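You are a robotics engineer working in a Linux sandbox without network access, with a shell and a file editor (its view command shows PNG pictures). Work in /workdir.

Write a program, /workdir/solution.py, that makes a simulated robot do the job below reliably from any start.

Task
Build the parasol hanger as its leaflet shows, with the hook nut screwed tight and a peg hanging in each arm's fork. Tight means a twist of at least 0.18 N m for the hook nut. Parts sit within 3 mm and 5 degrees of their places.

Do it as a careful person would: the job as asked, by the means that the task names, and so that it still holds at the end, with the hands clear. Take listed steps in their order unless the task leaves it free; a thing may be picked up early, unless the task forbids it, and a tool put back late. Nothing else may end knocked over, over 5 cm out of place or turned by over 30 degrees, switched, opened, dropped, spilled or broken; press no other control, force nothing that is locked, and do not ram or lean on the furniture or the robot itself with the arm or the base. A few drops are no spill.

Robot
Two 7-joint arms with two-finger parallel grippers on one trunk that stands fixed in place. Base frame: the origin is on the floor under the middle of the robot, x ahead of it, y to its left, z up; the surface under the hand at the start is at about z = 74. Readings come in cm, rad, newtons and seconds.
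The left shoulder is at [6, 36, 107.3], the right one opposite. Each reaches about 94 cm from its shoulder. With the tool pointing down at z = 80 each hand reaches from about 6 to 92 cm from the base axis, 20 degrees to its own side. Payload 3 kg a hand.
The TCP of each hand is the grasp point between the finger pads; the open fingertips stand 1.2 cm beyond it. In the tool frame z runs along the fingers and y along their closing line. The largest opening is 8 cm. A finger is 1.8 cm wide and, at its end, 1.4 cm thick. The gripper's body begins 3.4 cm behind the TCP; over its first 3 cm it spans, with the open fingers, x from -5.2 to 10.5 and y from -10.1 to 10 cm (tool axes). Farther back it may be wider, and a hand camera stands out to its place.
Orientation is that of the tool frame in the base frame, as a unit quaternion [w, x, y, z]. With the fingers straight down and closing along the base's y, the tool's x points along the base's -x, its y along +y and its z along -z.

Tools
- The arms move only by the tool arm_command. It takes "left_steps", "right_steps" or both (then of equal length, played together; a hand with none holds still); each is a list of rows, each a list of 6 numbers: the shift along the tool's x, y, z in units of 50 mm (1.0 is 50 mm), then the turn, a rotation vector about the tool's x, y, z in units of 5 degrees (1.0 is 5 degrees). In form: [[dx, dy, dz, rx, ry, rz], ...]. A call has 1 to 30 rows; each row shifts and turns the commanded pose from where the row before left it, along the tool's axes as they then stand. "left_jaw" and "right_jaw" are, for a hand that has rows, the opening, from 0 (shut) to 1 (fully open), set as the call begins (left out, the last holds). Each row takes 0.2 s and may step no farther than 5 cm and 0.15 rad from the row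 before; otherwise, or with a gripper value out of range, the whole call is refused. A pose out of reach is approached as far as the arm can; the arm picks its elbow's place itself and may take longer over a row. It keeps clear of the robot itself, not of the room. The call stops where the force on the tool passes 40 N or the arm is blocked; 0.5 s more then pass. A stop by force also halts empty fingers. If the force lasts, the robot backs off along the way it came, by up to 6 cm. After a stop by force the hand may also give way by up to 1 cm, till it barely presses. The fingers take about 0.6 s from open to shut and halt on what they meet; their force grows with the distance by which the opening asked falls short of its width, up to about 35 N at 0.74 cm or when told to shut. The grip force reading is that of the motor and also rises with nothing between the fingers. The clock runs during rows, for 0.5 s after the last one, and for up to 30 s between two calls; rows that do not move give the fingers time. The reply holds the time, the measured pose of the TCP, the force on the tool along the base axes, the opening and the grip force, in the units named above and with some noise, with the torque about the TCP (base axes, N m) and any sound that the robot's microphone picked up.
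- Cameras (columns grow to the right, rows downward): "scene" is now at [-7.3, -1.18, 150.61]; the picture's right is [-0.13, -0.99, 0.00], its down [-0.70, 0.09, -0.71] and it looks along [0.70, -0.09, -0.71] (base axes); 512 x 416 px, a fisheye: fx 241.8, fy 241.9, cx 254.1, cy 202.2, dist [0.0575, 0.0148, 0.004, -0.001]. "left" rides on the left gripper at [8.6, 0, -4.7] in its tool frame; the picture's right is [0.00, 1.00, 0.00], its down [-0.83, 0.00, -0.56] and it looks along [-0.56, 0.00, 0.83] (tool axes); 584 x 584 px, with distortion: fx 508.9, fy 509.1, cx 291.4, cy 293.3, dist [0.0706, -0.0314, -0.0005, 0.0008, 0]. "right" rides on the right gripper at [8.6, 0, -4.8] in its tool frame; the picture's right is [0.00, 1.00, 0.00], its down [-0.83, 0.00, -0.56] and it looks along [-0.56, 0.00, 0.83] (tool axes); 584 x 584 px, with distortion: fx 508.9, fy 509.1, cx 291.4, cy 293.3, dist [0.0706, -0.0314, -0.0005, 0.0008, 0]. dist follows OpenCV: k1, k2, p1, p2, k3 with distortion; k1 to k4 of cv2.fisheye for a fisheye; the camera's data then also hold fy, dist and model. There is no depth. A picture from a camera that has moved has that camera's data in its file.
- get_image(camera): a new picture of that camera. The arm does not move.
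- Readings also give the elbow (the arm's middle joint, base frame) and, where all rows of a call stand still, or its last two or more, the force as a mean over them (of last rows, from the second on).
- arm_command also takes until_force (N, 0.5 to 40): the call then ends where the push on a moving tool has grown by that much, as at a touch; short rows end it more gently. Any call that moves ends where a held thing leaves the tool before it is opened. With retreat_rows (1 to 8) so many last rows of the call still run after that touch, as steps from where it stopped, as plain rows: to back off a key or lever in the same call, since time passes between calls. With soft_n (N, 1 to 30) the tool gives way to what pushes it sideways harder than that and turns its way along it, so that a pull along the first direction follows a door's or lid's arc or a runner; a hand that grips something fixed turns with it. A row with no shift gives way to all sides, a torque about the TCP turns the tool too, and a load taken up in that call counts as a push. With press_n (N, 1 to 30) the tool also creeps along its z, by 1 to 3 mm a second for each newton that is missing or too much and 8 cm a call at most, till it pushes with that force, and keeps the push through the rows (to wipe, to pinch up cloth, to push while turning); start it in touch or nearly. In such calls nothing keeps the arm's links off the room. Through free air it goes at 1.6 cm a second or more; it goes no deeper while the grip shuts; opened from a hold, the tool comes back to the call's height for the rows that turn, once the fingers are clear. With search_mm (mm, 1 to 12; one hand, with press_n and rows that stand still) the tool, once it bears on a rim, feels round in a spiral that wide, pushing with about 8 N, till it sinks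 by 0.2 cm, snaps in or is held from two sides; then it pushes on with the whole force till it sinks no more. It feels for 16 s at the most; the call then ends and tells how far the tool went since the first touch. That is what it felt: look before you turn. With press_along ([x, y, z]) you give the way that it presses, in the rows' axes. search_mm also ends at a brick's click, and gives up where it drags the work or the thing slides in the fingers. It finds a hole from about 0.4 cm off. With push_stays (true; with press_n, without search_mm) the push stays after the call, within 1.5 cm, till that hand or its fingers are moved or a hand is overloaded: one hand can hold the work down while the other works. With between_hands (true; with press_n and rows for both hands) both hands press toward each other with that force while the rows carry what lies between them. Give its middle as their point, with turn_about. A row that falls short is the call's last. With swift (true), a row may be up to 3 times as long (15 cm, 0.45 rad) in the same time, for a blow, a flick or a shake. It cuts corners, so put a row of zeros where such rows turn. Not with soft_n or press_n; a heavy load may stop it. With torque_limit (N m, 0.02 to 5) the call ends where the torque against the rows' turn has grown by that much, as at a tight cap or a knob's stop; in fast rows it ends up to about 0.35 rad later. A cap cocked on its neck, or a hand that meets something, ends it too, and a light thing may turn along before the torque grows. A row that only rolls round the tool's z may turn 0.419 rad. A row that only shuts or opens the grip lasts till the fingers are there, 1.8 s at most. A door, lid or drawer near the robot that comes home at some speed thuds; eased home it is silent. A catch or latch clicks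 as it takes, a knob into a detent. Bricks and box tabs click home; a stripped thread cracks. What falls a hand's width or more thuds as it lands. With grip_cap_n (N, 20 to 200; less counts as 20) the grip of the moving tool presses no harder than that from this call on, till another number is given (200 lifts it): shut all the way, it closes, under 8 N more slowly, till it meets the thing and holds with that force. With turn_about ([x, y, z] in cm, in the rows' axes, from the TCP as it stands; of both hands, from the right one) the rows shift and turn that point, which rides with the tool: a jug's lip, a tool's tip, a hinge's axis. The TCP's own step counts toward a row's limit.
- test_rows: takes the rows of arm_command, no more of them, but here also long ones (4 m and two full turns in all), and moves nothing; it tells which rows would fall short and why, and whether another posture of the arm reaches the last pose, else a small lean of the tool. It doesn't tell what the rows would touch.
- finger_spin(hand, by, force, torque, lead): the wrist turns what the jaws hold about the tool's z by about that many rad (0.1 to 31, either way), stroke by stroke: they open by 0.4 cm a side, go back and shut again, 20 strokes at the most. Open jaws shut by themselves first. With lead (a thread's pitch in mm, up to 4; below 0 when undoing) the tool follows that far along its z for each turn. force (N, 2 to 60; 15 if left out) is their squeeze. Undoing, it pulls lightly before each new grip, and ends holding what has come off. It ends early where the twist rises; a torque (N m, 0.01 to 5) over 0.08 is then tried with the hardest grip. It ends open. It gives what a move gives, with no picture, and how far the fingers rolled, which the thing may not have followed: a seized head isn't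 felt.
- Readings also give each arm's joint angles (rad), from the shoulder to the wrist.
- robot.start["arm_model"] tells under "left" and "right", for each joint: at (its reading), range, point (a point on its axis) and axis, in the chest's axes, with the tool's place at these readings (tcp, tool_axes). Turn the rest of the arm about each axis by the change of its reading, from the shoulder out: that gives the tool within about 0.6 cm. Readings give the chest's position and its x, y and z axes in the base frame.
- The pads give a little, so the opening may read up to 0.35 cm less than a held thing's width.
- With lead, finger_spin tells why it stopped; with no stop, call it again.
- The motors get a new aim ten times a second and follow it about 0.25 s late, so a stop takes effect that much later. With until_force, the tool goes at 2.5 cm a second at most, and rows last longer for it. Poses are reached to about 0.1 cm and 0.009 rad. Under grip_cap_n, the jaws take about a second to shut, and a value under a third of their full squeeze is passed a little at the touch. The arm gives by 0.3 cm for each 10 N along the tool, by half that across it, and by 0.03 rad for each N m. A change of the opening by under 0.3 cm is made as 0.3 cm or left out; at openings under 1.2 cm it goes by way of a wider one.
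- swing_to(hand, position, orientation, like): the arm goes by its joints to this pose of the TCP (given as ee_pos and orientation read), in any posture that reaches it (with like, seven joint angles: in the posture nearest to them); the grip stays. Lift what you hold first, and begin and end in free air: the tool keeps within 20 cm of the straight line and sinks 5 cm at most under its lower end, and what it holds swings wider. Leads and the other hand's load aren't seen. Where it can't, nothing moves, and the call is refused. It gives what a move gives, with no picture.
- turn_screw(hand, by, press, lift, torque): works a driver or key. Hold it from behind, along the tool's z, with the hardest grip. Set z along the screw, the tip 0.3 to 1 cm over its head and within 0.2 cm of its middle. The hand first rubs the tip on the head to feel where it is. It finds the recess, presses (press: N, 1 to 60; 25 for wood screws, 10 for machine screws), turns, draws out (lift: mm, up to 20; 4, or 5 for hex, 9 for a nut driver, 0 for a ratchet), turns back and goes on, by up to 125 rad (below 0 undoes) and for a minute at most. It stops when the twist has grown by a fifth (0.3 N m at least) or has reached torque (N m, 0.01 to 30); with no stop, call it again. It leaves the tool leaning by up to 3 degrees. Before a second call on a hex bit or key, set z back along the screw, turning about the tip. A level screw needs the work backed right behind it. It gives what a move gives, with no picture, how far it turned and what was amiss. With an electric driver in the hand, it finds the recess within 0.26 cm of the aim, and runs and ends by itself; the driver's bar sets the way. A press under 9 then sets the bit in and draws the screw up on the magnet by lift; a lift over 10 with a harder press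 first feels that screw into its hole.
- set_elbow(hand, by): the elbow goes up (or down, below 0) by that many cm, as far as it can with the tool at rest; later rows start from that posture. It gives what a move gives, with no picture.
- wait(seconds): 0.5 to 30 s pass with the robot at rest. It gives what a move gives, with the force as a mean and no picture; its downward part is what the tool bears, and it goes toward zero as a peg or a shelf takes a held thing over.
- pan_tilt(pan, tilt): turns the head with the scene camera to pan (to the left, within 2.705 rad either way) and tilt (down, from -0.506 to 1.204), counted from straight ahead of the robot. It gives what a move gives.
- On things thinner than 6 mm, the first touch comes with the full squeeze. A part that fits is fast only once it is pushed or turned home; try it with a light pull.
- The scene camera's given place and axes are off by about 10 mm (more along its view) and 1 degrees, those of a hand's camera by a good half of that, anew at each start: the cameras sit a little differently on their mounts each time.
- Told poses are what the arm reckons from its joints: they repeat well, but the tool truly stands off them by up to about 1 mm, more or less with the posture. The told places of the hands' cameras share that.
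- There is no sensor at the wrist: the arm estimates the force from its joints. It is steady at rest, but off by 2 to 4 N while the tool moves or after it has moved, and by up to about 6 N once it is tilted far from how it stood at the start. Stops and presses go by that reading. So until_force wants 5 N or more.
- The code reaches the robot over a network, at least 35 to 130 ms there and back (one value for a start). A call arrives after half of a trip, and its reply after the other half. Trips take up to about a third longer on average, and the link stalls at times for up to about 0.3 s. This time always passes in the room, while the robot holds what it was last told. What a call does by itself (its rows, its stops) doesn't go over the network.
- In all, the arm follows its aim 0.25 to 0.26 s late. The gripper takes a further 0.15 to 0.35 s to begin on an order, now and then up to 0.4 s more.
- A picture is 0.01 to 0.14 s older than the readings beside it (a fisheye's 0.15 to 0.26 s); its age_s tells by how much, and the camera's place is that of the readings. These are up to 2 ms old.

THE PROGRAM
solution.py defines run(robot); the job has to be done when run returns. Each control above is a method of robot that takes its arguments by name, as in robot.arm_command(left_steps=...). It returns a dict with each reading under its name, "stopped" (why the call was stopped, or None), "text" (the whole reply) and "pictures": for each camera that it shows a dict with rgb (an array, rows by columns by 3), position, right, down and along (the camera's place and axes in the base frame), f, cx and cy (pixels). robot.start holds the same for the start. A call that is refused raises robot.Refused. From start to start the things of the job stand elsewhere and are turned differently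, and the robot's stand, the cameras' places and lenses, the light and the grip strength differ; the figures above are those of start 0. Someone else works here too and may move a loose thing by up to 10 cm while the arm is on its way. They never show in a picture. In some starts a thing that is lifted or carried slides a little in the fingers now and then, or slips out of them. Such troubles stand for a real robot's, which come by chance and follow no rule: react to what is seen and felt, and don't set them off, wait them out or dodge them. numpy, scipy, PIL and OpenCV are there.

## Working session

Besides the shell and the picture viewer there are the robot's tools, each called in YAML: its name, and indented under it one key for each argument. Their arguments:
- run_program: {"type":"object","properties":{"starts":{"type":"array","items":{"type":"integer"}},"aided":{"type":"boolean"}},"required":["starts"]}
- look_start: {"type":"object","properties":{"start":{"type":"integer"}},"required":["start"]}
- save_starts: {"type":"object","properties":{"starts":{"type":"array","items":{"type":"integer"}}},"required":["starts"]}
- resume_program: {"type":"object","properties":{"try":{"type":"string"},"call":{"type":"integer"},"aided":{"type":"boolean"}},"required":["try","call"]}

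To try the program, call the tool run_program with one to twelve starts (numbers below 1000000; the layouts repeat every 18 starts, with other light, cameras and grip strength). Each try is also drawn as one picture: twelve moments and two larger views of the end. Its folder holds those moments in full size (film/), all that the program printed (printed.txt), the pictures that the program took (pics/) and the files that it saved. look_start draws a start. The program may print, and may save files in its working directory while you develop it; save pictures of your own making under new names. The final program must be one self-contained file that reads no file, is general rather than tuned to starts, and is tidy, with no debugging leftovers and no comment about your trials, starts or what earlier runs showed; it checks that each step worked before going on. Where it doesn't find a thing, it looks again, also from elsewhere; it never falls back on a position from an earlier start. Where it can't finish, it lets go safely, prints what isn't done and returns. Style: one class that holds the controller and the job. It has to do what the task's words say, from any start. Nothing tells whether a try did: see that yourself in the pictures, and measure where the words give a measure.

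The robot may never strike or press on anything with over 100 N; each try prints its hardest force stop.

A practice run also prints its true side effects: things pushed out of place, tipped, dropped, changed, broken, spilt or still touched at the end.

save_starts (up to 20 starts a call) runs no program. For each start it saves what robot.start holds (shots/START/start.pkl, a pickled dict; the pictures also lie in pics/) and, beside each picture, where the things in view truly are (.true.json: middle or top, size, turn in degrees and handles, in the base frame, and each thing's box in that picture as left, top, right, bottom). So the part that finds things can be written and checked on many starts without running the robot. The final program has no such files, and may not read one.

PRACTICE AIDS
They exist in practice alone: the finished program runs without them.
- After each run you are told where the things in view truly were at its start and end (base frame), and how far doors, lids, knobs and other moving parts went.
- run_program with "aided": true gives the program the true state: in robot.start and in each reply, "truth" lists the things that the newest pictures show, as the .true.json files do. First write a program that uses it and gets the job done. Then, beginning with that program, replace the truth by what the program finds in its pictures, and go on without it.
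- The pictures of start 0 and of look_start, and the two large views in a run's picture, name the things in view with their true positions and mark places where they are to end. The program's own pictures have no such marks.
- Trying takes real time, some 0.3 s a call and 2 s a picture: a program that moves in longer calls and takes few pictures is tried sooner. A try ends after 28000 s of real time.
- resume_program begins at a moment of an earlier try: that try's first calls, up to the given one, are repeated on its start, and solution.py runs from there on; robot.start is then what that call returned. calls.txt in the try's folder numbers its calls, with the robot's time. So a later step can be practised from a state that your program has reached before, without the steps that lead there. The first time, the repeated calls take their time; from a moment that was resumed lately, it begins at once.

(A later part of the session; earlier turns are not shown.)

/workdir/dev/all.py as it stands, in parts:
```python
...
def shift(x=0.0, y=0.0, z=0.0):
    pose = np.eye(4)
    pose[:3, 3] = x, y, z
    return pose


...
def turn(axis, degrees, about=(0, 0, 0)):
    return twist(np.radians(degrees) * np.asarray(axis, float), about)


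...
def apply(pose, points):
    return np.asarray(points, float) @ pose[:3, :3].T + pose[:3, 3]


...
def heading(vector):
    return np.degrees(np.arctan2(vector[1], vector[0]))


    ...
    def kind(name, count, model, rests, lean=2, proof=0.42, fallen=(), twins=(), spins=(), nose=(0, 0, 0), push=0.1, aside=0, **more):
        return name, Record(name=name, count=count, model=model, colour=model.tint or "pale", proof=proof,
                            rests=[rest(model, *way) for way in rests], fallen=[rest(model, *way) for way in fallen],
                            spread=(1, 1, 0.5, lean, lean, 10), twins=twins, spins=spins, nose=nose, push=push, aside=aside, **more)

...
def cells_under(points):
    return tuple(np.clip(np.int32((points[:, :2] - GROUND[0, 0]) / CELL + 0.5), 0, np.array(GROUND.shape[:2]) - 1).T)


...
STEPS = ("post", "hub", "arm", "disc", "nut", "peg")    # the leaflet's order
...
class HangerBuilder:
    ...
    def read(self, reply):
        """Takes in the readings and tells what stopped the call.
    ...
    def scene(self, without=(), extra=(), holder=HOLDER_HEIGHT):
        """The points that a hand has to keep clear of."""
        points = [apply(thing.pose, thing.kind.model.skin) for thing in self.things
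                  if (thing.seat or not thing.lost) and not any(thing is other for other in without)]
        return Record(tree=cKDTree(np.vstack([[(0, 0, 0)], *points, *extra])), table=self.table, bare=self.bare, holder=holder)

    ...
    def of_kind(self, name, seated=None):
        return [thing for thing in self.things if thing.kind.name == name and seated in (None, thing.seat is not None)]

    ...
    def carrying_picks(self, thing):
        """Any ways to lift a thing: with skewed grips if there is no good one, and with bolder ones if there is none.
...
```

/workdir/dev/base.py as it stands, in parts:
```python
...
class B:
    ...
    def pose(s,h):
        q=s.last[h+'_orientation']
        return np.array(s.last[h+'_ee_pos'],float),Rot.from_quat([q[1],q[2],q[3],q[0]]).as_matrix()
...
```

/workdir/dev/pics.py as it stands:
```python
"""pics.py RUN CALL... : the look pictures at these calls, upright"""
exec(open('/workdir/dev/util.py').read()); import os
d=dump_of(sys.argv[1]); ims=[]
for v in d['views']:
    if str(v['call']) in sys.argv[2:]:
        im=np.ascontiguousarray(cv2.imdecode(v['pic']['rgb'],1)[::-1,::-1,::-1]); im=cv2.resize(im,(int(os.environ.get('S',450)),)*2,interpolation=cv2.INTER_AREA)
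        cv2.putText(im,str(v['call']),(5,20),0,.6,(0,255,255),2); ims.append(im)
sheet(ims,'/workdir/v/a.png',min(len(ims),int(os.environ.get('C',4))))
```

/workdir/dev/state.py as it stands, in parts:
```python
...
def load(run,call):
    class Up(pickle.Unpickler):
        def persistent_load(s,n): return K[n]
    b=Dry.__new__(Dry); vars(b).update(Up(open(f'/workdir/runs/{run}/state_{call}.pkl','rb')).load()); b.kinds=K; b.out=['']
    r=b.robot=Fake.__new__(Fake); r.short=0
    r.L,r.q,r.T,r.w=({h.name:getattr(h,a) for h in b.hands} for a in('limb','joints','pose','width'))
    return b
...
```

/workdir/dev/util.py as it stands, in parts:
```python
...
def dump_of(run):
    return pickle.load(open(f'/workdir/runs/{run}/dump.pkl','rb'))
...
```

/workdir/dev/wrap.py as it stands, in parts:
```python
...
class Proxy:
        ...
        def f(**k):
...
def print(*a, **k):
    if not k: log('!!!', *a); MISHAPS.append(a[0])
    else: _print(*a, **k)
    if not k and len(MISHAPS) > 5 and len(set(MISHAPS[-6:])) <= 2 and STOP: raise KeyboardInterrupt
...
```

View /workdir/v/a.png

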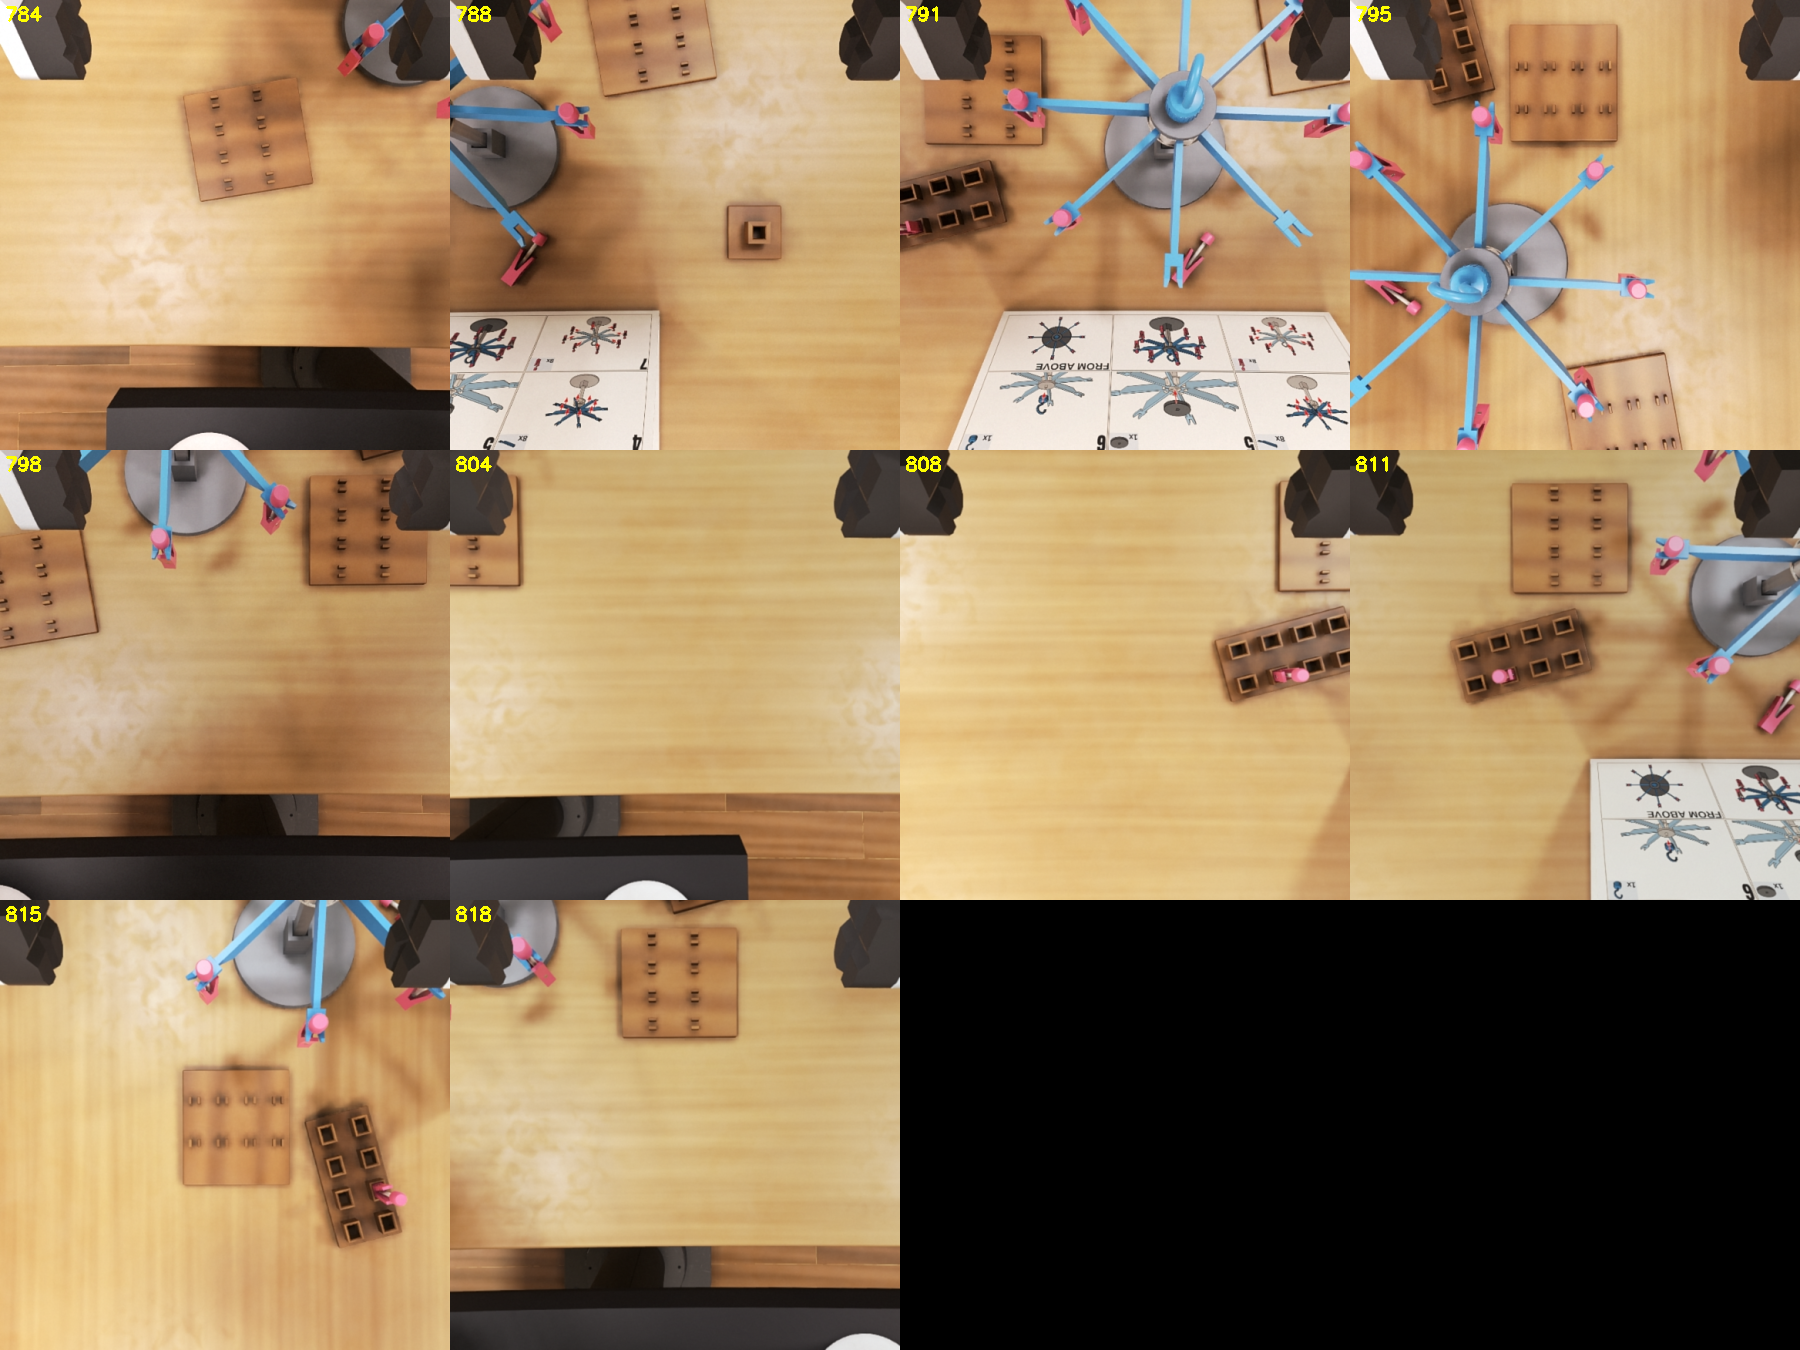

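```bash
cd /workdir; export OMP_NUM_THREADS=1 OPENBLAS_NUM_THREADS=1; for r in "440 454" "495 510" "548 560" ; do dev/lg 026_start74 $r 190 | grep -v swing; echo; done; grep -B22 '!!!' runs/026_start74/log.txt | grep -E "pic|> grasp" | cut -c1-150
```

```text
 = measure hub[60.95 1.33 89.04|0.7 -0.1 179.3] -> fit[60.93 1.37 89.04|0.9 -0.0 178.4] sup 0.74 n959
> confirm arm[59.89 2.47 89.35|0.7 0.6 133.4] 
 = measure arm[59.89 2.47 89.35|0.7 0.6 133.4] -> fit[59.94 2.46 89.37|0.7 1.6 133.4] sup 0.87 n260
 = misplacement arm[59.94 2.46 89.37|0.7 1.6 133.4] -> 0.04 0.03 1.0 0.0s
CHECKPOINT 441
> add arm
 = direct_plan (0) -> None 0.0s
 = passing_plan (23) -> plan(arm[44.04 -19.19 74.59|87.2 -2.4 -113.7] right [2.04 1.07 1.02|90.0 0.0 9.6] cost 6.5 ('[6.00 0.00 2.41|180.0 -24.0 180.0]', '[37.61 -10.72 86.27|47.1 -9.7 156.5
> grasp right arm[44.04 -19.19 74.59|87.2 -2.4 -113.7] grip[2.04 1.07 1.02|90.0 0.0 9.6] [0.00 0.00 7.00|0.0 0.0 0.0]
 #443 881.7 r 1 {'right_jaw': np.float64(0.445)} [55.75, 6.66, 96.39] F [-0.7, 2.1, 1.5] Tz -0.19 w 3.5 
 #446 887.3 r 2 [42.32, -20.65, 86.77] F [-0.2, 0.7, 2.1] Tz 0.06 w 3.5 
 #447 889.5 r 8 {'uf': 10} [42.31, -20.59, 82.71] F [-2.0, -0.7, 3.4] Tz 0.05 w 3.5 
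 = measure arm[44.04 -19.19 74.59|87.2 -2.4 -113.7] -> fit[44.17 -19.34 74.64|89.7 -3.0 -113.8] sup 0.88 n329
 #450 892.1 r 1 [42.36, -20.7, 79.99] F [-0.4, 1.2, 3.4] Tz 0.11 w 3.5 
 #451 894.7 r 9 {'uf': 8} [42.49, -20.71, 76.16] F [-1.3, 1.6, 1.3] Tz 0.14 w 3.5 STOP9
 #452 896.1 r 1 {'right_jaw': 0.0} [42.4, -20.7, 76.23] F [-1.1, 2.2, 3.7] Tz 0.14 w 0.0 
 #453 897.2 r 1 {'right_jaw': np.float64(0.445)} [42.4, -20.66, 76.23] F [-0.3, 2.3, 1.1] Tz 0.04 w 2.51 stopped in row 1 (right hand): the force on the tool passed its limit at 40 N (the re
 #454 898.6 r 3 [42.44, -20.73, 82.76] F [-1.3, 0.2, 1.5] Tz 0.06 w 2.51 
!!! Mishap: the arm was missed by the fingers
CHECKPOINT 454

> take_stock (10)
 = measure arm[62.43 1.02 89.40|-0.2 0.1 -4.1] -> fit[62.52 1.12 89.64|-1.2 1.0 -1.3] sup 0.85 n228
 = measure arm[59.95 2.26 89.40|0.2 0.1 130.9] -> fit[59.98 2.33 89.34|-0.2 0.3 133.5] sup 0.58 n224
 = measure arm[59.79 0.15 89.41|0.1 -0.2 -139.1] -> fit[59.86 0.30 89.52|-0.2 -0.1 -136.4] sup 0.55 n287
 = measure arm[62.06 2.11 89.40|-0.1 0.2 40.9] -> fit[62.13 2.20 89.66|0.1 0.4 43.2] sup 0.78 n282
 = measure arm[61.04 2.63 89.40|0.1 0.2 85.9] -> fit[61.02 2.68 89.29|-0.3 0.9 88.7] sup 0.80 n224
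 = measure arm[59.43 1.24 89.41|0.2 -0.1 175.9] -> fit[59.48 1.18 89.33|1.1 0.3 178.4] sup 0.80 n234
 = measure arm[61.91 -0.00 89.41|-0.2 -0.1 -49.1] -> fit[61.96 0.17 89.55|-1.1 -0.2 -46.6] sup 0.38 n229
 STOCK table 74.08 leaflet[82.18 1.10 74.08|-0.0 0.0 -0.1] foot[60.91 1.07 74.13|-0.2 0.1 -4.1] arm[62.43 1.02 89.40|-0.2 0.1 -4.1]* arm[59.95 2.26 89.40|0.2 0.1 130.9]* arm[59.79 0.15 89.41
CHECKPOINT 497
> clear_way
> add arm
 = direct_plan (0) -> None 0.0s
 = passing_plan (18) -> plan(arm[45.28 -19.64 74.65|90.3 -1.2 -85.8] right [2.02 0.97 1.02|90.0 0.0 10.8] cost 5.1 ('[6.00 0.00 2.41|180.0 -24.0 180.0]', '[45.59 -0.81 94.38|47.0 -8.9 155.8]
> grasp right arm[45.28 -19.64 74.65|90.3 -1.2 -85.8] grip[2.02 0.97 1.02|90.0 0.0 10.8] [0.00 0.00 7.00|0.0 0.0 0.0]
 #499 984.1 r 1 {'right_jaw': np.float64(0.445)} [45.09, -12.04, 117.2] F [-0.8, 0.3, 0.5] Tz 0.22 w 3.57 
 = measure arm[45.28 -19.64 74.65|90.3 -1.2 -85.8] -> fit[45.40 -19.69 74.62|90.3 -2.9 -85.8] sup 0.77 n325
 #504 990.4 r 1 [44.48, -21.77, 79.85] F [0.4, 2.0, 3.7] Tz 0.03 w 3.57 
 #505 992.6 r 9 {'uf': 8} [44.46, -21.74, 76.96] F [-0.8, 1.0, 4.9] Tz 0.07 w 3.57 STOP8
 #506 993.8 r 3 [44.52, -21.76, 82.7] F [-0.3, 0.8, -0.6] Tz -0.02 w 3.57 
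!!! Mishap: the arm was missed by the fingers
CHECKPOINT 506
> survey
 #508 995.6 l 1 {'left_jaw': 1.0} [28.01, 50.05, 115.98] F [-2.4, 0.5, 1.0] Tz 0.13 w 7.94 
 #509 997.0 r 1 {'right_jaw': 1.0} [44.52, -21.73, 82.7] F [-0.5, 1.0, -0.2] Tz 0.0 w 8.02 

> take_stock (10)
 = measure arm[62.47 1.08 89.50|-0.2 0.1 -0.9] -> fit[62.48 1.09 89.39|-1.6 0.8 -0.8] sup 0.89 n254
 = measure arm[59.92 2.18 89.50|0.2 0.1 134.1] -> fit[59.96 2.30 89.49|1.3 0.4 133.0] sup 0.87 n296
 = measure arm[59.89 0.06 89.50|0.1 -0.2 -135.9] -> fit[59.93 0.30 89.57|-1.2 0.2 -136.5] sup 0.67 n212
 = measure arm[62.04 2.15 89.49|-0.1 0.2 44.1] -> fit[62.10 2.27 89.62|-0.9 0.7 43.9] sup 0.86 n287
 = measure arm[60.99 2.60 89.49|0.1 0.2 89.1] -> fit[61.01 2.78 89.68|1.0 0.8 88.5] sup 0.84 n188
 = measure arm[59.47 1.13 89.50|0.2 -0.1 179.1] -> fit[59.40 1.20 89.51|1.5 0.7 177.9] sup 0.92 n218
 = measure arm[62.01 0.02 89.50|-0.2 -0.1 -45.9] -> fit[62.02 0.17 89.67|0.6 0.5 -46.8] sup 0.84 n217
 STOCK table 74.08 leaflet[82.18 1.10 74.08|-0.0 0.0 -0.1] foot[60.95 1.04 74.23|-0.2 0.1 -0.9] arm[62.47 1.08 89.50|-0.2 0.1 -0.9]* arm[59.92 2.18 89.50|0.2 0.1 134.1]* arm[59.89 0.06 89.50
CHECKPOINT 550
> clear_way
> add arm
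 = direct_plan (0) -> None 0.0s
 = passing_plan (16) -> None 2.0s
> restage (16)
 = direct_plan (16) -> None 1.7s
 = passing_plan (16) -> plan(arm[45.27 -19.62 74.59|86.4 -1.4 -85.7] right [2.03 1.14 1.02|90.0 0.0 10.6] cost 11.8 ('[6.00 0.00 2.41|180.0 -24.0 180.0]', '[37.62 -10.69 86.25|47.0 -9.1 155.
> grasp right arm[45.27 -19.62 74.59|86.4 -1.4 -85.7] grip[2.03 1.14 1.02|90.0 0.0 10.6] [0.00 0.00 7.00|0.0 0.0 0.0]
 #552 1089.4 r 1 {'right_jaw': np.float64(0.445)} [51.12, -22.95, 117.18] F [1.5, 0.4, 2.4] Tz 0.19 w 3.53 
 = measure arm[45.27 -19.62 74.59|86.4 -1.4 -85.7] -> fit[45.43 -19.71 74.57|88.4 -3.2 -85.8] sup 0.75 n327
 #557 1095.2 r 1 [44.62, -21.79, 80.07] F [-1.1, 1.6, 4.2] Tz -0.11 w 3.53 
 #558 1097.5 r 9 {'uf': 8} [44.63, -21.8, 77.06] F [-0.5, 0.9, 4.1] Tz 0.08 w 3.53 STOP8
 #559 1098.7 r 3 [44.46, -21.73, 82.87] F [0.5, 2.3, 0.3] Tz -0.04 w 3.53 
!!! Mishap: the arm was missed by the fingers
CHECKPOINT 559
> survey

> grasp right arm[44.04 -19.19 74.59|87.2 -2.4 -113.7] grip[2.04 1.07 1.02|90.0 0.0 9.6] [0.00 0.00 7.00|0.0 0.0 0.0]
   #449 pic right
> grasp right arm[45.28 -19.64 74.65|90.3 -1.2 -85.8] grip[2.02 0.97 1.02|90.0 0.0 10.8] [0.00 0.00 7.00|0.0 0.0 0.0]
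   #503 pic right
> grasp right arm[45.27 -19.62 74.59|86.4 -1.4 -85.7] grip[2.03 1.14 1.02|90.0 0.0 10.6] [0.00 0.00 7.00|0.0 0.0 0.0]
   #556 pic right
> grasp left arm[45.27 -19.62 74.59|89.2 -1.3 -85.8] grip[8.62 0.72 1.02|-90.0 0.0 178.7] [0.00 0.00 7.00|0.0 0.0 0.0]
   #610 pic left
> grasp right arm[45.28 -19.63 74.59|88.3 -1.7 -85.7] grip[5.52 0.78 1.02|90.0 0.0 -1.7] [0.00 0.00 7.00|0.0 0.0 0.0]
   #662 pic right
> grasp right arm[45.28 -19.65 74.69|90.2 -1.0 -85.8] grip[2.01 0.78 1.02|90.0 0.0 -0.8] [0.00 0.00 7.00|0.0 0.0 0.0]
   #715 pic right
```

```bash
cd /workdir; export OMP_NUM_THREADS=1 OPENBLAS_NUM_THREADS=1; S=440 python dev/pics.py 026_start74 449 503 610 662; for c in 611 663 716; do dev/lg 026_start74 $c $((c+2)) 150 | grep '#'; done
```

```text
 #611 1204.3 l 1 [45.07, -28.43, 79.73] F [-1.4, 1.4, 1.9] Tz 0.13 w 3.53 
 #612 1207.0 l 9 {'uf': 8} [45.13, -28.46, 76.07] F [-1.4, 0.5, 0.8] Tz 0.24 w 3.53 STOP9
 #613 1208.2 l 3 [45.07, -28.32, 82.43] F [0.0, -0.1, 0.6] Tz 0.06 w 3.53 
 #663 1304.8 r 1 [44.82, -25.34, 79.85] F [0.9, 0.7, 1.6] Tz 0.06 w 3.57 
 #664 1307.0 r 9 {'uf': 8} [44.91, -25.32, 76.94] F [-0.2, 1.1, 4.3] Tz 0.11 w 3.57 STOP8
 #665 1308.2 r 3 [44.68, -25.39, 82.65] F [0.6, 0.6, 1.4] Tz 0.04 w 3.57 
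 #716 1412.3 r 1 [44.49, -21.88, 79.77] F [1.2, 1.4, 3.0] Tz 0.02 w 5.05 
 #717 1414.9 r 9 {'uf': 8} [44.51, -21.95, 75.93] F [0.2, 1.2, 3.7] Tz 0.06 w 5.05 STOP9
 #718 1416.1 r 3 [44.5, -21.99, 82.49] F [-0.7, 1.8, 1.5] Tz 0.05 w 5.05 
```

View /workdir/v/a.png

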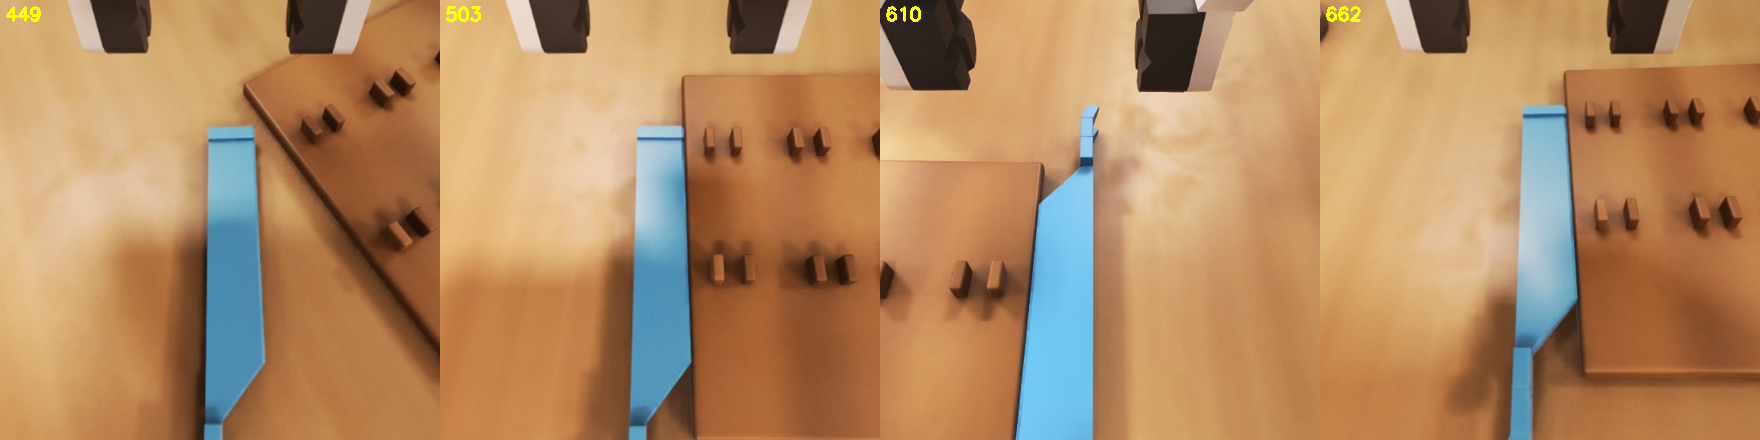

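```bash
cd /workdir; cat src/20_parts.py; for d in runs/02[0-6]_start*; do grep -B1 -H '!!!.*slip' $d/log.txt | grep -v '^--' | sed -E 's#runs/##; s#/log.txt##; s/stopped in row ([0-9]+).*/row \1/; s/ F \[.*\] Tz [-0-9.]+//; s/ +/ /g; s/arm_c//' | paste - - | sed -E 's/\t[0-9_a-z]+:!!! Mishap: the//' | cut -c1-170; done
```

```text
# ---------------------------------------------------------------- the parts

def around(piece, count):
    return [apply(turn(Z, 360 * k / count), piece) for k in range(count)]


def foot_model():
    wall = [(s * x, x, z) for s in (1, -1) for x, z in ((1.43, 0.84), (1.43, 4.98), (0.92, 4.98), (0.72, 4.78), (0.72, 0.84))]
    return solid([lathe((8, 0), (7.8, 0.84), (1.5, 1.1), sides=96)] + around(np.array(wall), 4))


def post_model():
    return solid([lathe((1.6, 13.3), (1.6, 13.8)), square((0.55, 0), (0.7, 0.15), (0.7, 13.4)),
                  square((0.7, 13.7), (0.7, 15.95), (0.5, 16.15)), lathe((0.4, 16), (0.4, 18.1), (0.32, 18.2), sides=24)])


def hub_model():
    slant, corner = np.tan(np.pi / 8), 1 / np.cos(np.pi / 8)
    half_tooth = np.array([point for inner, gap, z in ((2.05, 0.32, 0.36), (2.05, 0.32, 2.2), (2.185, 0.455, 2.4))
                           for point in ((inner, gap, z), (inner, inner * slant, z), (2.71, gap, z), (2.71, 2.71 * slant, z))])
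    core = apply(turn(Z, 22.5), lathe((1.43 * corner, 0.36), (1.43 * corner, 2.2), (1.295 * corner, 2.4), sides=8))
    hole = np.vstack(around(np.array([(0.728, 0.728, 2.4)]), 4))
    return solid([lathe((2.94, 0), (2.94, 0.36)), core] + around(half_tooth, 8) + around(half_tooth * (1, -1, 1), 8),
                 [(hole, Z), (hole * (1, 1, 0), -Z)])


def arm_model():
    web = np.vstack([box((0.475, 9.45), (-0.3, 0.3), (0.04,)), box((0.475, 11.28), (-0.3, 0.3), (2,)),
                     box((11.28,), (-0.3, 0.3), (1.52,))])
    tip = np.vstack([box((13.47,), (0.3, 0.79), (1.52, 2)), box((14.17,), (0.54, 0.79), (1.78, 2.26))])
    return solid([web, box((0, 0.575), (-0.517, 0.517), (0.08, 2)), box((11.28, 12.37), (-0.79, 0.79), (1.52, 2))]
                 + mirrored(box((12.27, 13.47), (0.3, 0.79), (1.52, 2)), Y) + mirrored(tip, Y), tint="blue")


def disc_model():
    return solid([lathe((2.9, 0), (2.9, 0.88), sides=64)],
                 [(lathe((0.45, 0.88), sides=24), Z), (lathe((0.45, 0), sides=24), -Z)])


def nut_model():
    hook = [(0, 0, 1.9), (0, 0, 3.16)] + [(-1.58 * np.cos(a), 0, 5.14 + 1.58 * np.sin(a))
                                          for a in np.radians(np.linspace(-47, 186, 11))]
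    return solid([lathe((1.5, 0), (1.5, 1.48), (1.27, 2))] + [rod(a, b, 0.33) for a, b in zip(hook, hook[1:])],
                 [(lathe((0.43, 0), sides=24), -Z)], tint="blue")


def peg_model():
    leg = np.vstack([box((0.05, 0.74), (-0.6, 0.6), (2.2,)), box((0.7, 1.05), (-0.6, 0.6), (4.7,))])
    return solid([lathe((0.77, 6.35), (0.77, 7.4), (0.6, 7.6), sides=24), lathe((0.24, 2.2), (0.24, 6.45), sides=16),
                  box((-0.74, 0.74), (-0.6, 0.6), (0, 2.3))] + mirrored(leg, X), tint="pink")


def leaflet_model():
    return solid([np.vstack([box((0, 19.3), (-21, 21), (0,)), box((14.5,), (-21, 21), (26.5,))])])


020_start18- #555 1385.9 swing r [46.51, -3.63, 100.67] w 0.0 stopped (right hand): the held thing left the tool; the commanded pose is now the measured one heard: thud s
020_start18- #815 1905.9 swing l [35.92, -0.2, 88.38] w 0.0 stopped (left hand): the held thing left the tool; the commanded pose is now the measured one heard: thud stop
024_start39- #124 279.5  r 5 [85.18, -0.6, 82.53] w 3.28 row 5 disc is slipping in the right hand
024_start39- #125 280.6 wait r [85.17, -0.59, 82.54] w 0.0  disc slipped out of the right hand
024_start39- #985 1921.6  r 9 {'until_force': 10} [44.35, -13.31, 90.19] w 0.0 row 6 peg slipped out of the right hand
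024_start40- #576 1060.5  r 4 [47.31, -29.57, 95.44] w 4.24 row 4 disc is slipping in the right hand
024_start40- #577 1061.6 wait r [47.3, -29.56, 95.45] w 0.0  disc slipped out of the right hand
024_start42- #693 1298.6 swing r [26.75, 14.36, 90.6] w 0.0 stopped (right hand): the held thing left the tool; the commanded pose is now the measured one stopped (right 
024_start43- #268 594.1  l 9 [65.87, 35.4, 96.86] w 0.0 row 5 arm slipped out of the left hand
024_start43- #349 761.3  l 5 [55.17, 42.23, 81.8] w 0.0 row 5 hub slipped out of the left hand
024_start46- #144 299.8 swing r [65.36, 2.05, 86.38] w 0.0 stopped (right hand): the held thing left the tool; the commanded pose is now the measured one stopped (right h
024_start46- #636 1155.0  l 2 [52.0, -9.99, 102.86] w 0.0 row 1 nut slipped out of the left hand
025_start55- #334 623.9  l 5 [42.65, -6.56, 83.24] w 0.0 row 5 arm slipped out of the left hand
025_start55- #799 1374.2 swing r [38.47, 6.09, 85.28] w 0.04 stopped (right hand): the held thing left the tool; the commanded pose is now the measured one heard: thud st
025_start55- #874 1508.0 swing r [34.4, 14.19, 83.06] w 0.0 stopped (right hand): the held thing left the tool; the commanded pose is now the measured one stopped (right 
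025_start56- #218 472.6  l 5 [84.3, 28.59, 81.67] w 0.0 row 5 hub slipped out of the left hand
025_start56- #458 874.8  r 5 [32.74, 14.6, 82.68] w 0.0 row 5 arm slipped out of the right hand
026_start73- #773 1418.4  r 8 {'until_force': 8} [81.72, 10.28, 93.9] w 0.0 row 4 peg slipped out of the right handgrep: runs/021_start19/log.txt: No such file or directory
grep: runs/022_start19/log.txt: No such file or directory
grep: runs/023_start19/log.txt: No such file or directory
```

```bash
cd /workdir; cat dev/plan.py; cat src/40_limbs.py; sed -n 1,90p src/10_solids.py | grep -E "^def |^[A-Z_]+ =" ; grep -n "def rest" -A22 src/35_search.py
```

```text
"""kinematic dry run of the planner on the surveyed layouts"""
__name__='x'; exec(open('dev/det.py').read())
import os
class Fake:
    class Refused(Exception): pass
    def __init__(s,start):
        s.start=start; chest=frame(start['chest position'],np.transpose(start['chest axes']))
        s.L={h:make_limb(start['arm_model'][h],chest) for h in('left','right')}; s.q={h:s.L[h].at.copy() for h in s.L}; s.T={h:s.L[h].tool for h in s.L}; s.w={h:8 for h in s.L}; s.short=0
    def reply(s):
        r=dict(stopped=None,text='',t=0)
        for h in s.L:
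            *x,w=Rotation.from_matrix(s.T[h][:3,:3]).as_quat()
            r.update({h+'_orientation':[w,*x],h+'_ee_pos':s.T[h][:3,3],h+'_joint angles':s.q[h],h+'_gripper_width':s.w[h],h+'_force':[0,0,0],h+'_ft_torque':[0,0,0]})
        return r
    def wait(s,**k): return s.reply()
    def swing_to(s,hand,position,orientation,like):
        s.T[hand]=frame(position,Rotation.from_quat([*orientation[1:],orientation[0]]).as_matrix()); s.q[hand]=np.array(like); return s.reply()
    def arm_command(s,**k):
        for h in s.L:
            for r in k.get(h+'_steps',[]): s.T[h]=s.T[h]@shift(*(5*np.array(r[:3])))@twist(np.radians(5)*np.array(r[3:]))
            if h+'_steps' in k:
                q,ok=solve_joints(s.L[h],s.T[h][None],s.q[h][None],20); s.q[h]=q[0]; s.short+=not ok[0]
            if h+'_jaw' in k: s.w[h]=8*k[h+'_jaw'] or s.want
        return s.reply()
class Dry(HangerBuilder):
    def look(s,h): return Record(camera=h.pose@h.mount)
    def measure(s,t,*a,**k): return Record(pose=t.pose,support=1,count=100,covariance=1e-4*np.eye(6))
    def grasp(s,h,t,g,o): s.robot.want=g.width-.1; return super().grasp(h,t,g,o)
    def measure_load(s,*a): return Record(count=0)
    def tighten(s,h): pass
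    def fetch(s,p,seats):
        s.out.append(f"{p.thing.kind.name[:2]}{p.hand.name[0].upper()}{'>' if p.passing else ''}{'~' if apart(p.grip.pose,p.grip.entry)[1]>3 else ''}{p.cost:.0f}"); return super().fetch(p,seats)
    def set_down(s,h,p): s.out[-1]+='*'; return super().set_down(h,p)
    def take_route(s,h,g,r):
        if g is not s.goal: s.out[-1]+='d'; dump(s,f'/tmp/route{n}.pkl',(h.name,s.goal))
        return super().take_route(h,g,r)
def dump(b,f,more=None):
    class Pk(pickle.Pickler):
        def persistent_id(s,o): return o.name if isinstance(o,Record) and hasattr(o,'rests') else None
    Pk(open(f,'wb')).dump(({k:v for k,v in vars(b).items() if k not in('kinds','robot')},vars(b.robot),more))
def undump(f):
    class Up(pickle.Unpickler):
        def persistent_load(s,n): return K[n]
    v,r,more=Up(open(f,'rb')).load(); b=Dry.__new__(Dry); vars(b).update(v); b.kinds=K; b.robot=Fake.__new__(Fake); vars(b.robot).update(r); return b,more
for n in map(int,sys.argv[1:]):
    d,V=views_of(n); t=time.time(); b=Dry(Fake(d['start'])); b.out=['']
    b.things=[Record(kind=b.kinds[k],pose=b.grounded(b.kinds[k],p),seat=None,lost=False,misses=0,number=next(b.numbers)) for k,p in pickle.load(open(f'dev/found{n}.pkl','rb'))]; b.bare=bare_ground(V,74.,b.things)
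    try:
        for name in STEPS:
            if name in('post','hub'): b.clear_way()
            while b.of_kind(name,False) and len(b.out)<40: b.add(name)
    except RuntimeError as e:
        dump(b,f'/tmp/fail{n}.pkl',name)
        import traceback; b.out.append(str([f.name+str(f.lineno) for f in traceback.extract_tb(e.__traceback__)][2:]))
        b.out.append('FAIL '+str(e)+str([t.pose[:3,3].round() for t in b.of_kind(name,False)]))
    print(n,' '.join(b.out),f'{time.time()-t:.0f}s short',b.robot.short,flush=True)
    if os.environ.get('WHY') and 'FAIL' in b.out[-1]:
        for th in b.of_kind(name,False):
            sc=b.scene([th]); print('  ',name,th.pose[:3,3].round(),'head',round(heading(th.pose[:3,0])),'picks',len(b.carrying_picks(th)),'spots',len(b.spots(th,np.eye(4))))
            rows=[]
            for h in b.hands:
                G=th.kind.grips+carrying_grips(th,74.,SKEWS[::3])
                for gi,g in enumerate(G):
                    W=np.array(backed_off([o@th.pose@g.entry for o in [np.eye(4),*LIFT]])); q,c=postures(h.limb,W[:1])
                    if not np.isfinite(c[0]): continue
                    q,ok=solve_joints(h.limb,W,np.tile(q,(5,1)),20)
                    tr=np.array([tool_room(sc,w,g.opening) for w in W]); lr=limb_room(sc,h.limb,q)
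                    rows.append((min(tr.min(),lr.min())-5*(not ok.all()),h.name,gi<len(th.kind.grips),round(angle_between(W[0][:3,2],-Z)),round(heading(W[0][:3,0])),tr.round(1),lr.round(1),ok.all()))
            for r in sorted(rows,key=lambda r:-r[0])[:2]: print('      ',*r[1:])
# ---------------------------------------------------------------- the robot's arms

STRAIGHT_ELBOW = 0.5    # rad: the elbow's reading when the arm is stretched out


def make_limb(model, chest):
    """An arm's joints in the base frame, from the robot's description of them."""
    axes = unit(np.array(model["axis"]) @ chest[:3, :3].T)
    low, high = np.transpose(model["range"])
    low[3] = max(low[3], STRAIGHT_ELBOW)
    return Record(at=np.array(model["at"]), low=low, high=high, axes=axes, points=apply(chest, model["point"]),
                  skews=np.cross(np.eye(3), axes[:, None]),
                  tool=chest @ frame(model["tcp"], np.transpose(model["tool_axes"])))


def forward(limb, joints):
    """Tool poses, joint places and joint axes for rows of joint angles."""
    angle = (np.atleast_2d(joints) - limb.at)[..., None, None]
    turns = np.eye(3) + np.sin(angle) * limb.skews + (1 - np.cos(angle)) * (limb.skews @ limb.skews)
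    steps = np.tile(np.eye(4), turns.shape[:2] + (1, 1))
    steps[..., :3, :3] = turns
    steps[..., :3, 3] = limb.points - np.einsum("nkij,kj->nki", turns, limb.points)
    for k in range(1, 7):
        steps[:, k] = steps[:, k - 1] @ steps[:, k]
    points = np.einsum("nkij,kj->nki", steps[..., :3, :3], limb.points) + steps[..., :3, 3]
    return steps[:, 6] @ limb.tool, points, np.einsum("nkij,kj->nki", steps[..., :3, :3], limb.axes)


def strain(limb, joints):
    """How awkward postures are, and the slope of that: joints near their stops, an elbow swung out."""
    room_low, room_high = joints - limb.low, limb.high - joints
    near_low, near_high = np.maximum(0.5 - room_low, 0), np.maximum(0.5 - room_high, 0)
    swung = joints * (0, 0, 0.5, 0, 0.15, 0, 0)
    return np.sum(8 * (near_low ** 2 + near_high ** 2) + swung * joints, axis=-1), 16 * (near_high - near_low) + 2 * swung


def solve_joints(limb, tools, seeds, rounds=40):
    """Joint angles that reach the tool poses from the seeds, and whether they do."""
    joints = np.array(seeds, float)
    for left in range(rounds, -1, -1):
        now, points, axes = forward(limb, joints)
        error = np.hstack([(tools[:, :3, 3] - now[:, :3, 3]) / 40,
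                           Rotation.from_matrix(tools[:, :3, :3] @ now[:, :3, :3].swapaxes(1, 2)).as_rotvec()])
        if not left:
            return joints, norm(error, axis=1) < 0.002
        effects = np.concatenate([np.cross(axes, now[:, None, :3, 3] - points) / 40, axes], axis=2)
        jacobian = effects.swapaxes(1, 2)
        effects = effects * np.clip(np.minimum(joints - limb.low, limb.high - joints) / 0.4, 0, 1)[..., None] ** 2
        ease = np.clip(-0.12 * strain(limb, joints)[1], -0.1, 0.1) * (left > 6)
        wanted = error[..., None] - jacobian @ ease[..., None]
        step = ease + (effects @ np.linalg.solve(jacobian @ effects + 0.0005 * np.eye(6), wanted))[..., 0]
        step /= np.maximum(np.abs(step).max(axis=1, keepdims=True) / 0.5, 1)
        joints = np.clip(joints + step, limb.low + 0.08, limb.high - 0.08)


def postures(limb, tools, swings=(0,)):
    """The least awkward posture for each tool pose and its strain, infinite out of reach.

    The search sets out from postures with the elbow swung out by each of those angles.
    """
    tools = np.asarray(tools)
    wrists = tools[:, :3, 3] - 20 * tools[:, :3, 2] - limb.points[0]
    seeds = np.array([[(-0.5 * swing, 0.4, swing, 1.6, 0, 1.1, roll)] * len(tools) for swing in swings
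                      for roll in limb.low[6] + np.array([0.15, 0.5, 0.85]) * (limb.high - limb.low)[6]])
    seeds[..., 0] += np.arctan2(wrists[:, 1], wrists[:, 0]) * limb.axes[0, 2]
    joints, reached = solve_joints(limb, np.tile(tools, (len(seeds), 1, 1)), seeds.reshape(-1, 7))
    cost = np.where(reached, strain(limb, joints)[0], np.inf).reshape(len(seeds), -1)
    return joints.reshape(seeds.shape)[cost.argmin(axis=0), np.arange(len(tools))], cost.min(axis=0)


def box(xs, ys, zs):
def lathe(*rings, sides=48):
def square(*rings):
def mirrored(piece, axis):
def rod(a, b, radius):
def solid(pieces, mouths=(), tint=None):
def depth_in(model, points):
def first_hit(model, eye, points):
7:def rest(model, tilt, step=15, period=360, mark=None):
8-    """A way to lie on the table, with the mark that shows it from above at each heading."""
9-    mark = [apply(tilt, piece) for piece in mark or model.pieces]
10-    low, high = np.vstack(mark).min(axis=0), np.vstack(mark).max(axis=0)
11-    middle, floor = (low + high) / 2, apply(tilt, model.corners)[:, 2].min()
12-    half = int((norm(high[:2] - low[:2]) / 2 + 2) / CELL)
13-    headings, stencils = np.arange(0, period, step), []
14-    for angle in headings:
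15-        blank = np.ones((2 * half + 1,) * 2, np.uint8)
16-        for piece in mark:
17-            cells = apply(turn(Z, angle), piece - middle)[:, 1::-1] / CELL + half
18-            cv2.fillConvexPoly(blank, cv2.convexHull(np.int32(16 * cells)), 0, shift=4)
19-        away = cv2.distanceTransform(blank, cv2.DIST_L2, 3) * CELL
20-        inside, halo = away == 0, (away > 0.55) & (away < 1.6)
21-        stencils.append(np.float32(inside / inside.sum() - halo / halo.sum()))
22-    return Record(pose=shift(-middle[0], -middle[1], -floor) @ tilt, height=middle[2] - floor,
23-                  headings=headings, stencils=stencils)
24-
25-
26-def plan_view(views, images, weights, height):
27-    """The weighted mean of images, one for each view, as seen from above on a level plane."""
28-    points = np.column_stack([GROUND.reshape(-1, 2), np.full(GROUND.size // 2, height)])
29-    total, sum_of_weights = np.zeros(GROUND.shape[:2], np.float32), 1e-3
```

```bash
cd /workdir; export OMP_NUM_THREADS=1 OPENBLAS_NUM_THREADS=1; cat > dev/mc.py <<'E'
"""mc.py KIND N SEED RUN... : a part dropped at random near the hanger; can it be lifted?"""
exec(open('/workdir/dev/state.py').read()); import glob
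name,N,seed,*runs=A; rng=np.random.default_rng(int(seed)); rows=[]
def scenario(run):
    calls=sorted(int(f.split('_')[-1][:-4]) for f in glob.glob(f'/workdir/runs/{run}/state_*.pkl'))
    b=load(run,calls[-1]); k=STEPS.index(name)
    b.things=[t for t in b.things if t.kind.name not in STEPS[k+1:]]
    if name!='arm' or 1: 
        L=b.of_kind(name); th=L[rng.integers(len(L))]
    if name!='peg': b.things=[t for t in b.things if t.kind.name!='peg']
    th.seat=None; c=b.of_kind('foot')[0].pose[:3,3]
    while 1:
        r=rng.uniform(float(os.environ.get('R0',9)),float(os.environ.get('R1',22))); a=rng.uniform(0,360)
        ways=th.kind.fallen if name=='peg' else th.kind.rests+th.kind.fallen
        th.pose=shift(c[0],c[1],b.table)@turn(Z,a)@shift(r)@turn(Z,rng.uniform(0,360))@ways[rng.integers(len(ways))].pose
        sk=apply(th.pose,th.kind.model.skin)
        if b.scene([th]).tree.query(sk)[0].min()>.3 and b.bare[cells_under(sk)].min()>.3: return b,th,r,a
if __name__!='y':
  for i in range(int(N)):
    b,th,r,a=scenario(runs[i%len(runs)]); t=time.time()
    p=b.carrying_picks(th); rows.append((r,len(p)>0))
    if not p: print(i,'r %.0f a %.0f'%(r,a),'axis rel %.0f'%((heading(th.pose[:3,2])-a)%360),'%.0fs'%(time.time()-t),flush=True)
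  rows=np.array(rows)
  for lo in (0,9,12,15,18): m=(rows[:,0]>=lo)&(rows[:,0]<lo+(3 if lo else 9)+(lo==18)); print(lo,m.sum(),rows[m,1].sum())
E
R="026_start70 026_start77 026_start85 026_start87 026_start91"; (timeout 500 python dev/mc.py peg 60 0 $R > /tmp/o1 2>&1 &  timeout 500 python dev/mc.py nut 40 0 $R > /tmp/o2 2>&1; wait); cat /tmp/o1 /tmp/o2
```

```text
1.1857948303222656
0 r 13 a 15 axis rel 6 1s
3 r 13 a 214 axis rel 122 1s
5 r 12 a 339 axis rel 131 1s
6 r 17 a 334 axis rel 69 1s
8 r 15 a 335 axis rel 15 1s
10 r 15 a 348 axis rel 202 1s
11 r 13 a 211 axis rel 109 1s
13 r 16 a 214 axis rel 305 1s
14 r 14 a 328 axis rel 16 1s
15 r 15 a 352 axis rel 189 1s
16 r 13 a 311 axis rel 227 1s
17 r 13 a 358 axis rel 24 1s
18 r 12 a 51 axis rel 151 1s
20 r 13 a 68 axis rel 242 1s
22 r 14 a 23 axis rel 171 1s
23 r 15 a 59 axis rel 243 1s
24 r 18 a 166 axis rel 93 1s
26 r 17 a 236 axis rel 329 1s
28 r 12 a 130 axis rel 60 1s
29 r 10 a 147 axis rel 270 1s
32 r 15 a 311 axis rel 253 1s
36 r 17 a 27 axis rel 359 1s
37 r 14 a 357 axis rel 243 1s
38 r 14 a 187 axis rel 64 1s
40 r 17 a 345 axis rel 258 1s
41 r 16 a 354 axis rel 211 1s
42 r 12 a 280 axis rel 61 1s
43 r 10 a 225 axis rel 59 1s
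44 r 15 a 171 axis rel 3 1s
45 r 16 a 203 axis rel 247 1s
46 r 11 a 316 axis rel 232 1s
47 r 17 a 69 axis rel 42 1s
50 r 17 a 213 axis rel 33 1s
52 r 20 a 29 axis rel 225 1s
54 r 16 a 66 axis rel 107 1s
55 r 15 a 184 axis rel 340 1s
57 r 13 a 334 axis rel 60 1s
58 r 17 a 47 axis rel 30 1s
0 0 0.0
9 6 0.0
12 16 1.0
15 20 5.0
18 18 16.0
1.181199550628662
1 r 13 a 152 axis rel 280 9s
2 r 14 a 359 axis rel 263 12s
3 r 11 a 260 axis rel 99 9s
4 r 13 a 175 axis rel 230 9s
6 r 12 a 224 axis rel 136 23s
15 r 13 a 97 axis rel 263 13s
18 r 11 a 241 axis rel 119 15s
21 r 12 a 208 axis rel 152 16s
22 r 11 a 140 axis rel 220 15s
23 r 15 a 329 axis rel 31 14s
26 r 15 a 356 axis rel 336 7s
28 r 12 a 130 axis rel 230 13s
30 r 15 a 353 axis rel 7 18s
35 r 11 a 261 axis rel 99 15s
37 r 13 a 340 axis rel 342 10s
0 0 0.0
9 7 0.0
12 13 7.0
15 10 8.0
18 10 10.0
```

```bash
cd /workdir; export OMP_NUM_THREADS=1 OPENBLAS_NUM_THREADS=1; S=440 python dev/pics.py 026_start73 770 ; cp v/a.png v/b.png; dev/lg 026_start73 755 762 200; dev/lg 026_start73 826 848 170 | grep -v swing;  python - <<'E'
exec(open('/workdir/dev/util.py').read())
d=dump_of('026_start73')
for v in d['views']:
    if v['call'] in (759,770,791):
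        for t in v['truth'] or []:
            c=np.array(t['centre'])
            if abs(c[1]-10)<3.5 and c[0]>72 or abs(c[1]+21.6)<1: print(v['call'],{k:t[k] for k in t if k not in('box','handles')})
E
```

```text
 #756 1389.4 swing r [72.18, -21.46, 93.7] F [-1.1, 0.7, -2.1] Tz -0.15 w 3.25 dq 0.01
 #757 1391.8 r 9 {'uf': 10} [72.24, -21.47, 89.7] F [-1.2, -1.3, -1.6] Tz 0.08 w 3.25 
 = measure peg[71.99 -21.49 74.72|1.5 -0.3 104.7] -> fit[72.26 -21.50 74.65|-0.7 1.0 104.9] sup 0.73 n205
 #760 1394.4 r 1 [72.12, -21.38, 86.86] F [-0.4, -0.9, -1.2] Tz 0.04 w 3.25 
 #761 1396.8 r 9 {'uf': 8} [72.16, -21.36, 82.66] F [-1.4, -0.1, -0.6] Tz -0.12 w 3.25 
 #762 1398.0 r 1 {'right_jaw': 0.0} [72.16, -21.37, 82.64] F [-1.3, 0.0, -0.6] Tz -0.13 w 1.38 
 #826 1514.6 r 9 {'uf': 8} [76.37, -20.23, 82.66] F [-1.3, -1.4, -1.6] Tz -0.01 w 3.33 
 #827 1515.8 r 1 {'right_jaw': 0.0} [76.37, -20.23, 82.65] F [-1.2, -1.5, -1.4] Tz -0.01 w 1.38 
 #828 1517.3 r 5 [76.36, -20.27, 89.57] F [-1.8, -1.4, -2.1] Tz -0.02 w 1.38 
> insert right (4)
 #832 1523.8 r 4 [80.59, 9.63, 104.47] F [-0.9, 2.4, 0.5] Tz -0.32 w 1.38 
 #833 1526.2 r 9 {'uf': 10} [80.61, 9.64, 100.39] F [0.1, -0.1, 1.1] Tz -0.03 w 1.38 
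 = measure_load peg[80.59 9.61 92.44|0.2 -0.1 -179.7] -> fit[80.61 9.71 92.58|1.2 -0.7 -180.0] sup 0.64 n263
 = measure arm[67.44 11.05 89.32|-0.1 0.2 0.1] -> fit[67.35 10.85 89.41|-0.5 -0.8 -2.5] sup 0.87 n73
 #836 1530.9 r 2 [80.54, 9.83, 104.48] F [0.0, 2.1, -1.6] Tz -0.26 w 1.38 
 #838 1534.2 r 9 {'uf': 10} [80.19, 8.82, 100.69] F [-0.7, 1.4, -1.5] Tz -0.21 w 1.38 
 = measure_load peg[80.34 8.78 92.81|0.5 0.5 177.7] -> fit[80.37 8.96 92.86|0.5 0.6 177.4] sup 0.64 n264
 = measure arm[67.35 10.85 89.41|-0.5 -0.8 -2.5] -> fit[67.36 10.82 89.62|-0.8 -0.7 -2.5] sup 0.89 n130
 = line_up right -> seat[80.12 10.20 85.44|0.8 0.7 177.5] 5.3s
 #841 1539.6 r 8 {'uf': 8} [82.84, 10.36, 100.9] F [-1.0, 1.1, -2.5] Tz -0.28 w 1.38 
 #842 1543.7 r 18 {'uf': 8} [82.97, 10.2, 93.99] F [-0.5, 2.2, 0.5] Tz -0.22 w 1.38 
 #843 1545.9 r 8 {'uf': 8} [79.96, 10.3, 93.95] F [-2.1, 2.1, -0.4] Tz -0.32 w 1.38 
 = measure_load peg[80.14 10.20 85.98|0.8 0.8 177.5] -> fit[80.18 10.33 86.07|1.1 0.7 177.3] sup 0.57 n246
 = measure arm[67.36 10.82 89.62|-0.8 -0.7 -2.5] -> fit[67.35 10.87 89.57|-2.8 -0.5 -2.5] sup 0.74 n72
 = misplacement peg[80.18 10.33 86.07|1.1 0.7 177.3] -> 0.07 0.74 1.7 0.0s
> push_home right
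 #846 1549.7 r 2 {'uf': 8} [79.93, 10.53, 93.79] F [-1.7, 1.9, -0.3] Tz -0.38 w 1.38 
 = misplacement peg[80.03 10.17 85.90|2.8 0.3 177.4] -> 0.07 0.56 0.3 0.0s
 #847 1550.8 r 3 {'uf': 8} [79.96, 10.52, 93.19] F [-2.1, 2.4, 0.2] Tz -0.36 w 1.38 
> release right [0.00 0.00 5.00|0.0 0.0 0.0]
 #848 1552.0 r 1 {'right_jaw': 0.4125} [79.95, 10.52, 93.2] F [-2.0, 2.4, 0.3] Tz -0.35 w 3.28 
759 {'name': 'hanging peg', 'centre': [72.1, -21.6, 78.6], 'size': [2.1, 1.5, 7.6], 'yaw': -75.0, 'tilt': 0, 'foot_top_z': [74.8, 82.4]}
759 {'name': 'parasol arm', 'centre': [74.4, 10.4, 90.6], 'size': [14.2, 1.6, 2.2], 'yaw': -3.0, 'tilt': 1, 'foot_top_z': [89.4, 91.9]}
770 {'name': 'hanging peg', 'centre': [80.5, 8.7, 96.6], 'size': [2.1, 1.5, 7.6], 'yaw': -3.0, 'tilt': 2, 'foot_top_z': [92.8, 100.4]}
770 {'name': 'parasol arm', 'centre': [74.4, 10.4, 90.6], 'size': [14.2, 1.6, 2.2], 'yaw': -3.0, 'tilt': 1, 'foot_top_z': [89.4, 91.9]}
791 {'name': 'parasol arm', 'centre': [74.4, 10.4, 90.6], 'size': [14.2, 1.6, 2.2], 'yaw': -3.0, 'tilt': 1, 'foot_top_z': [89.4, 91.9]}
```

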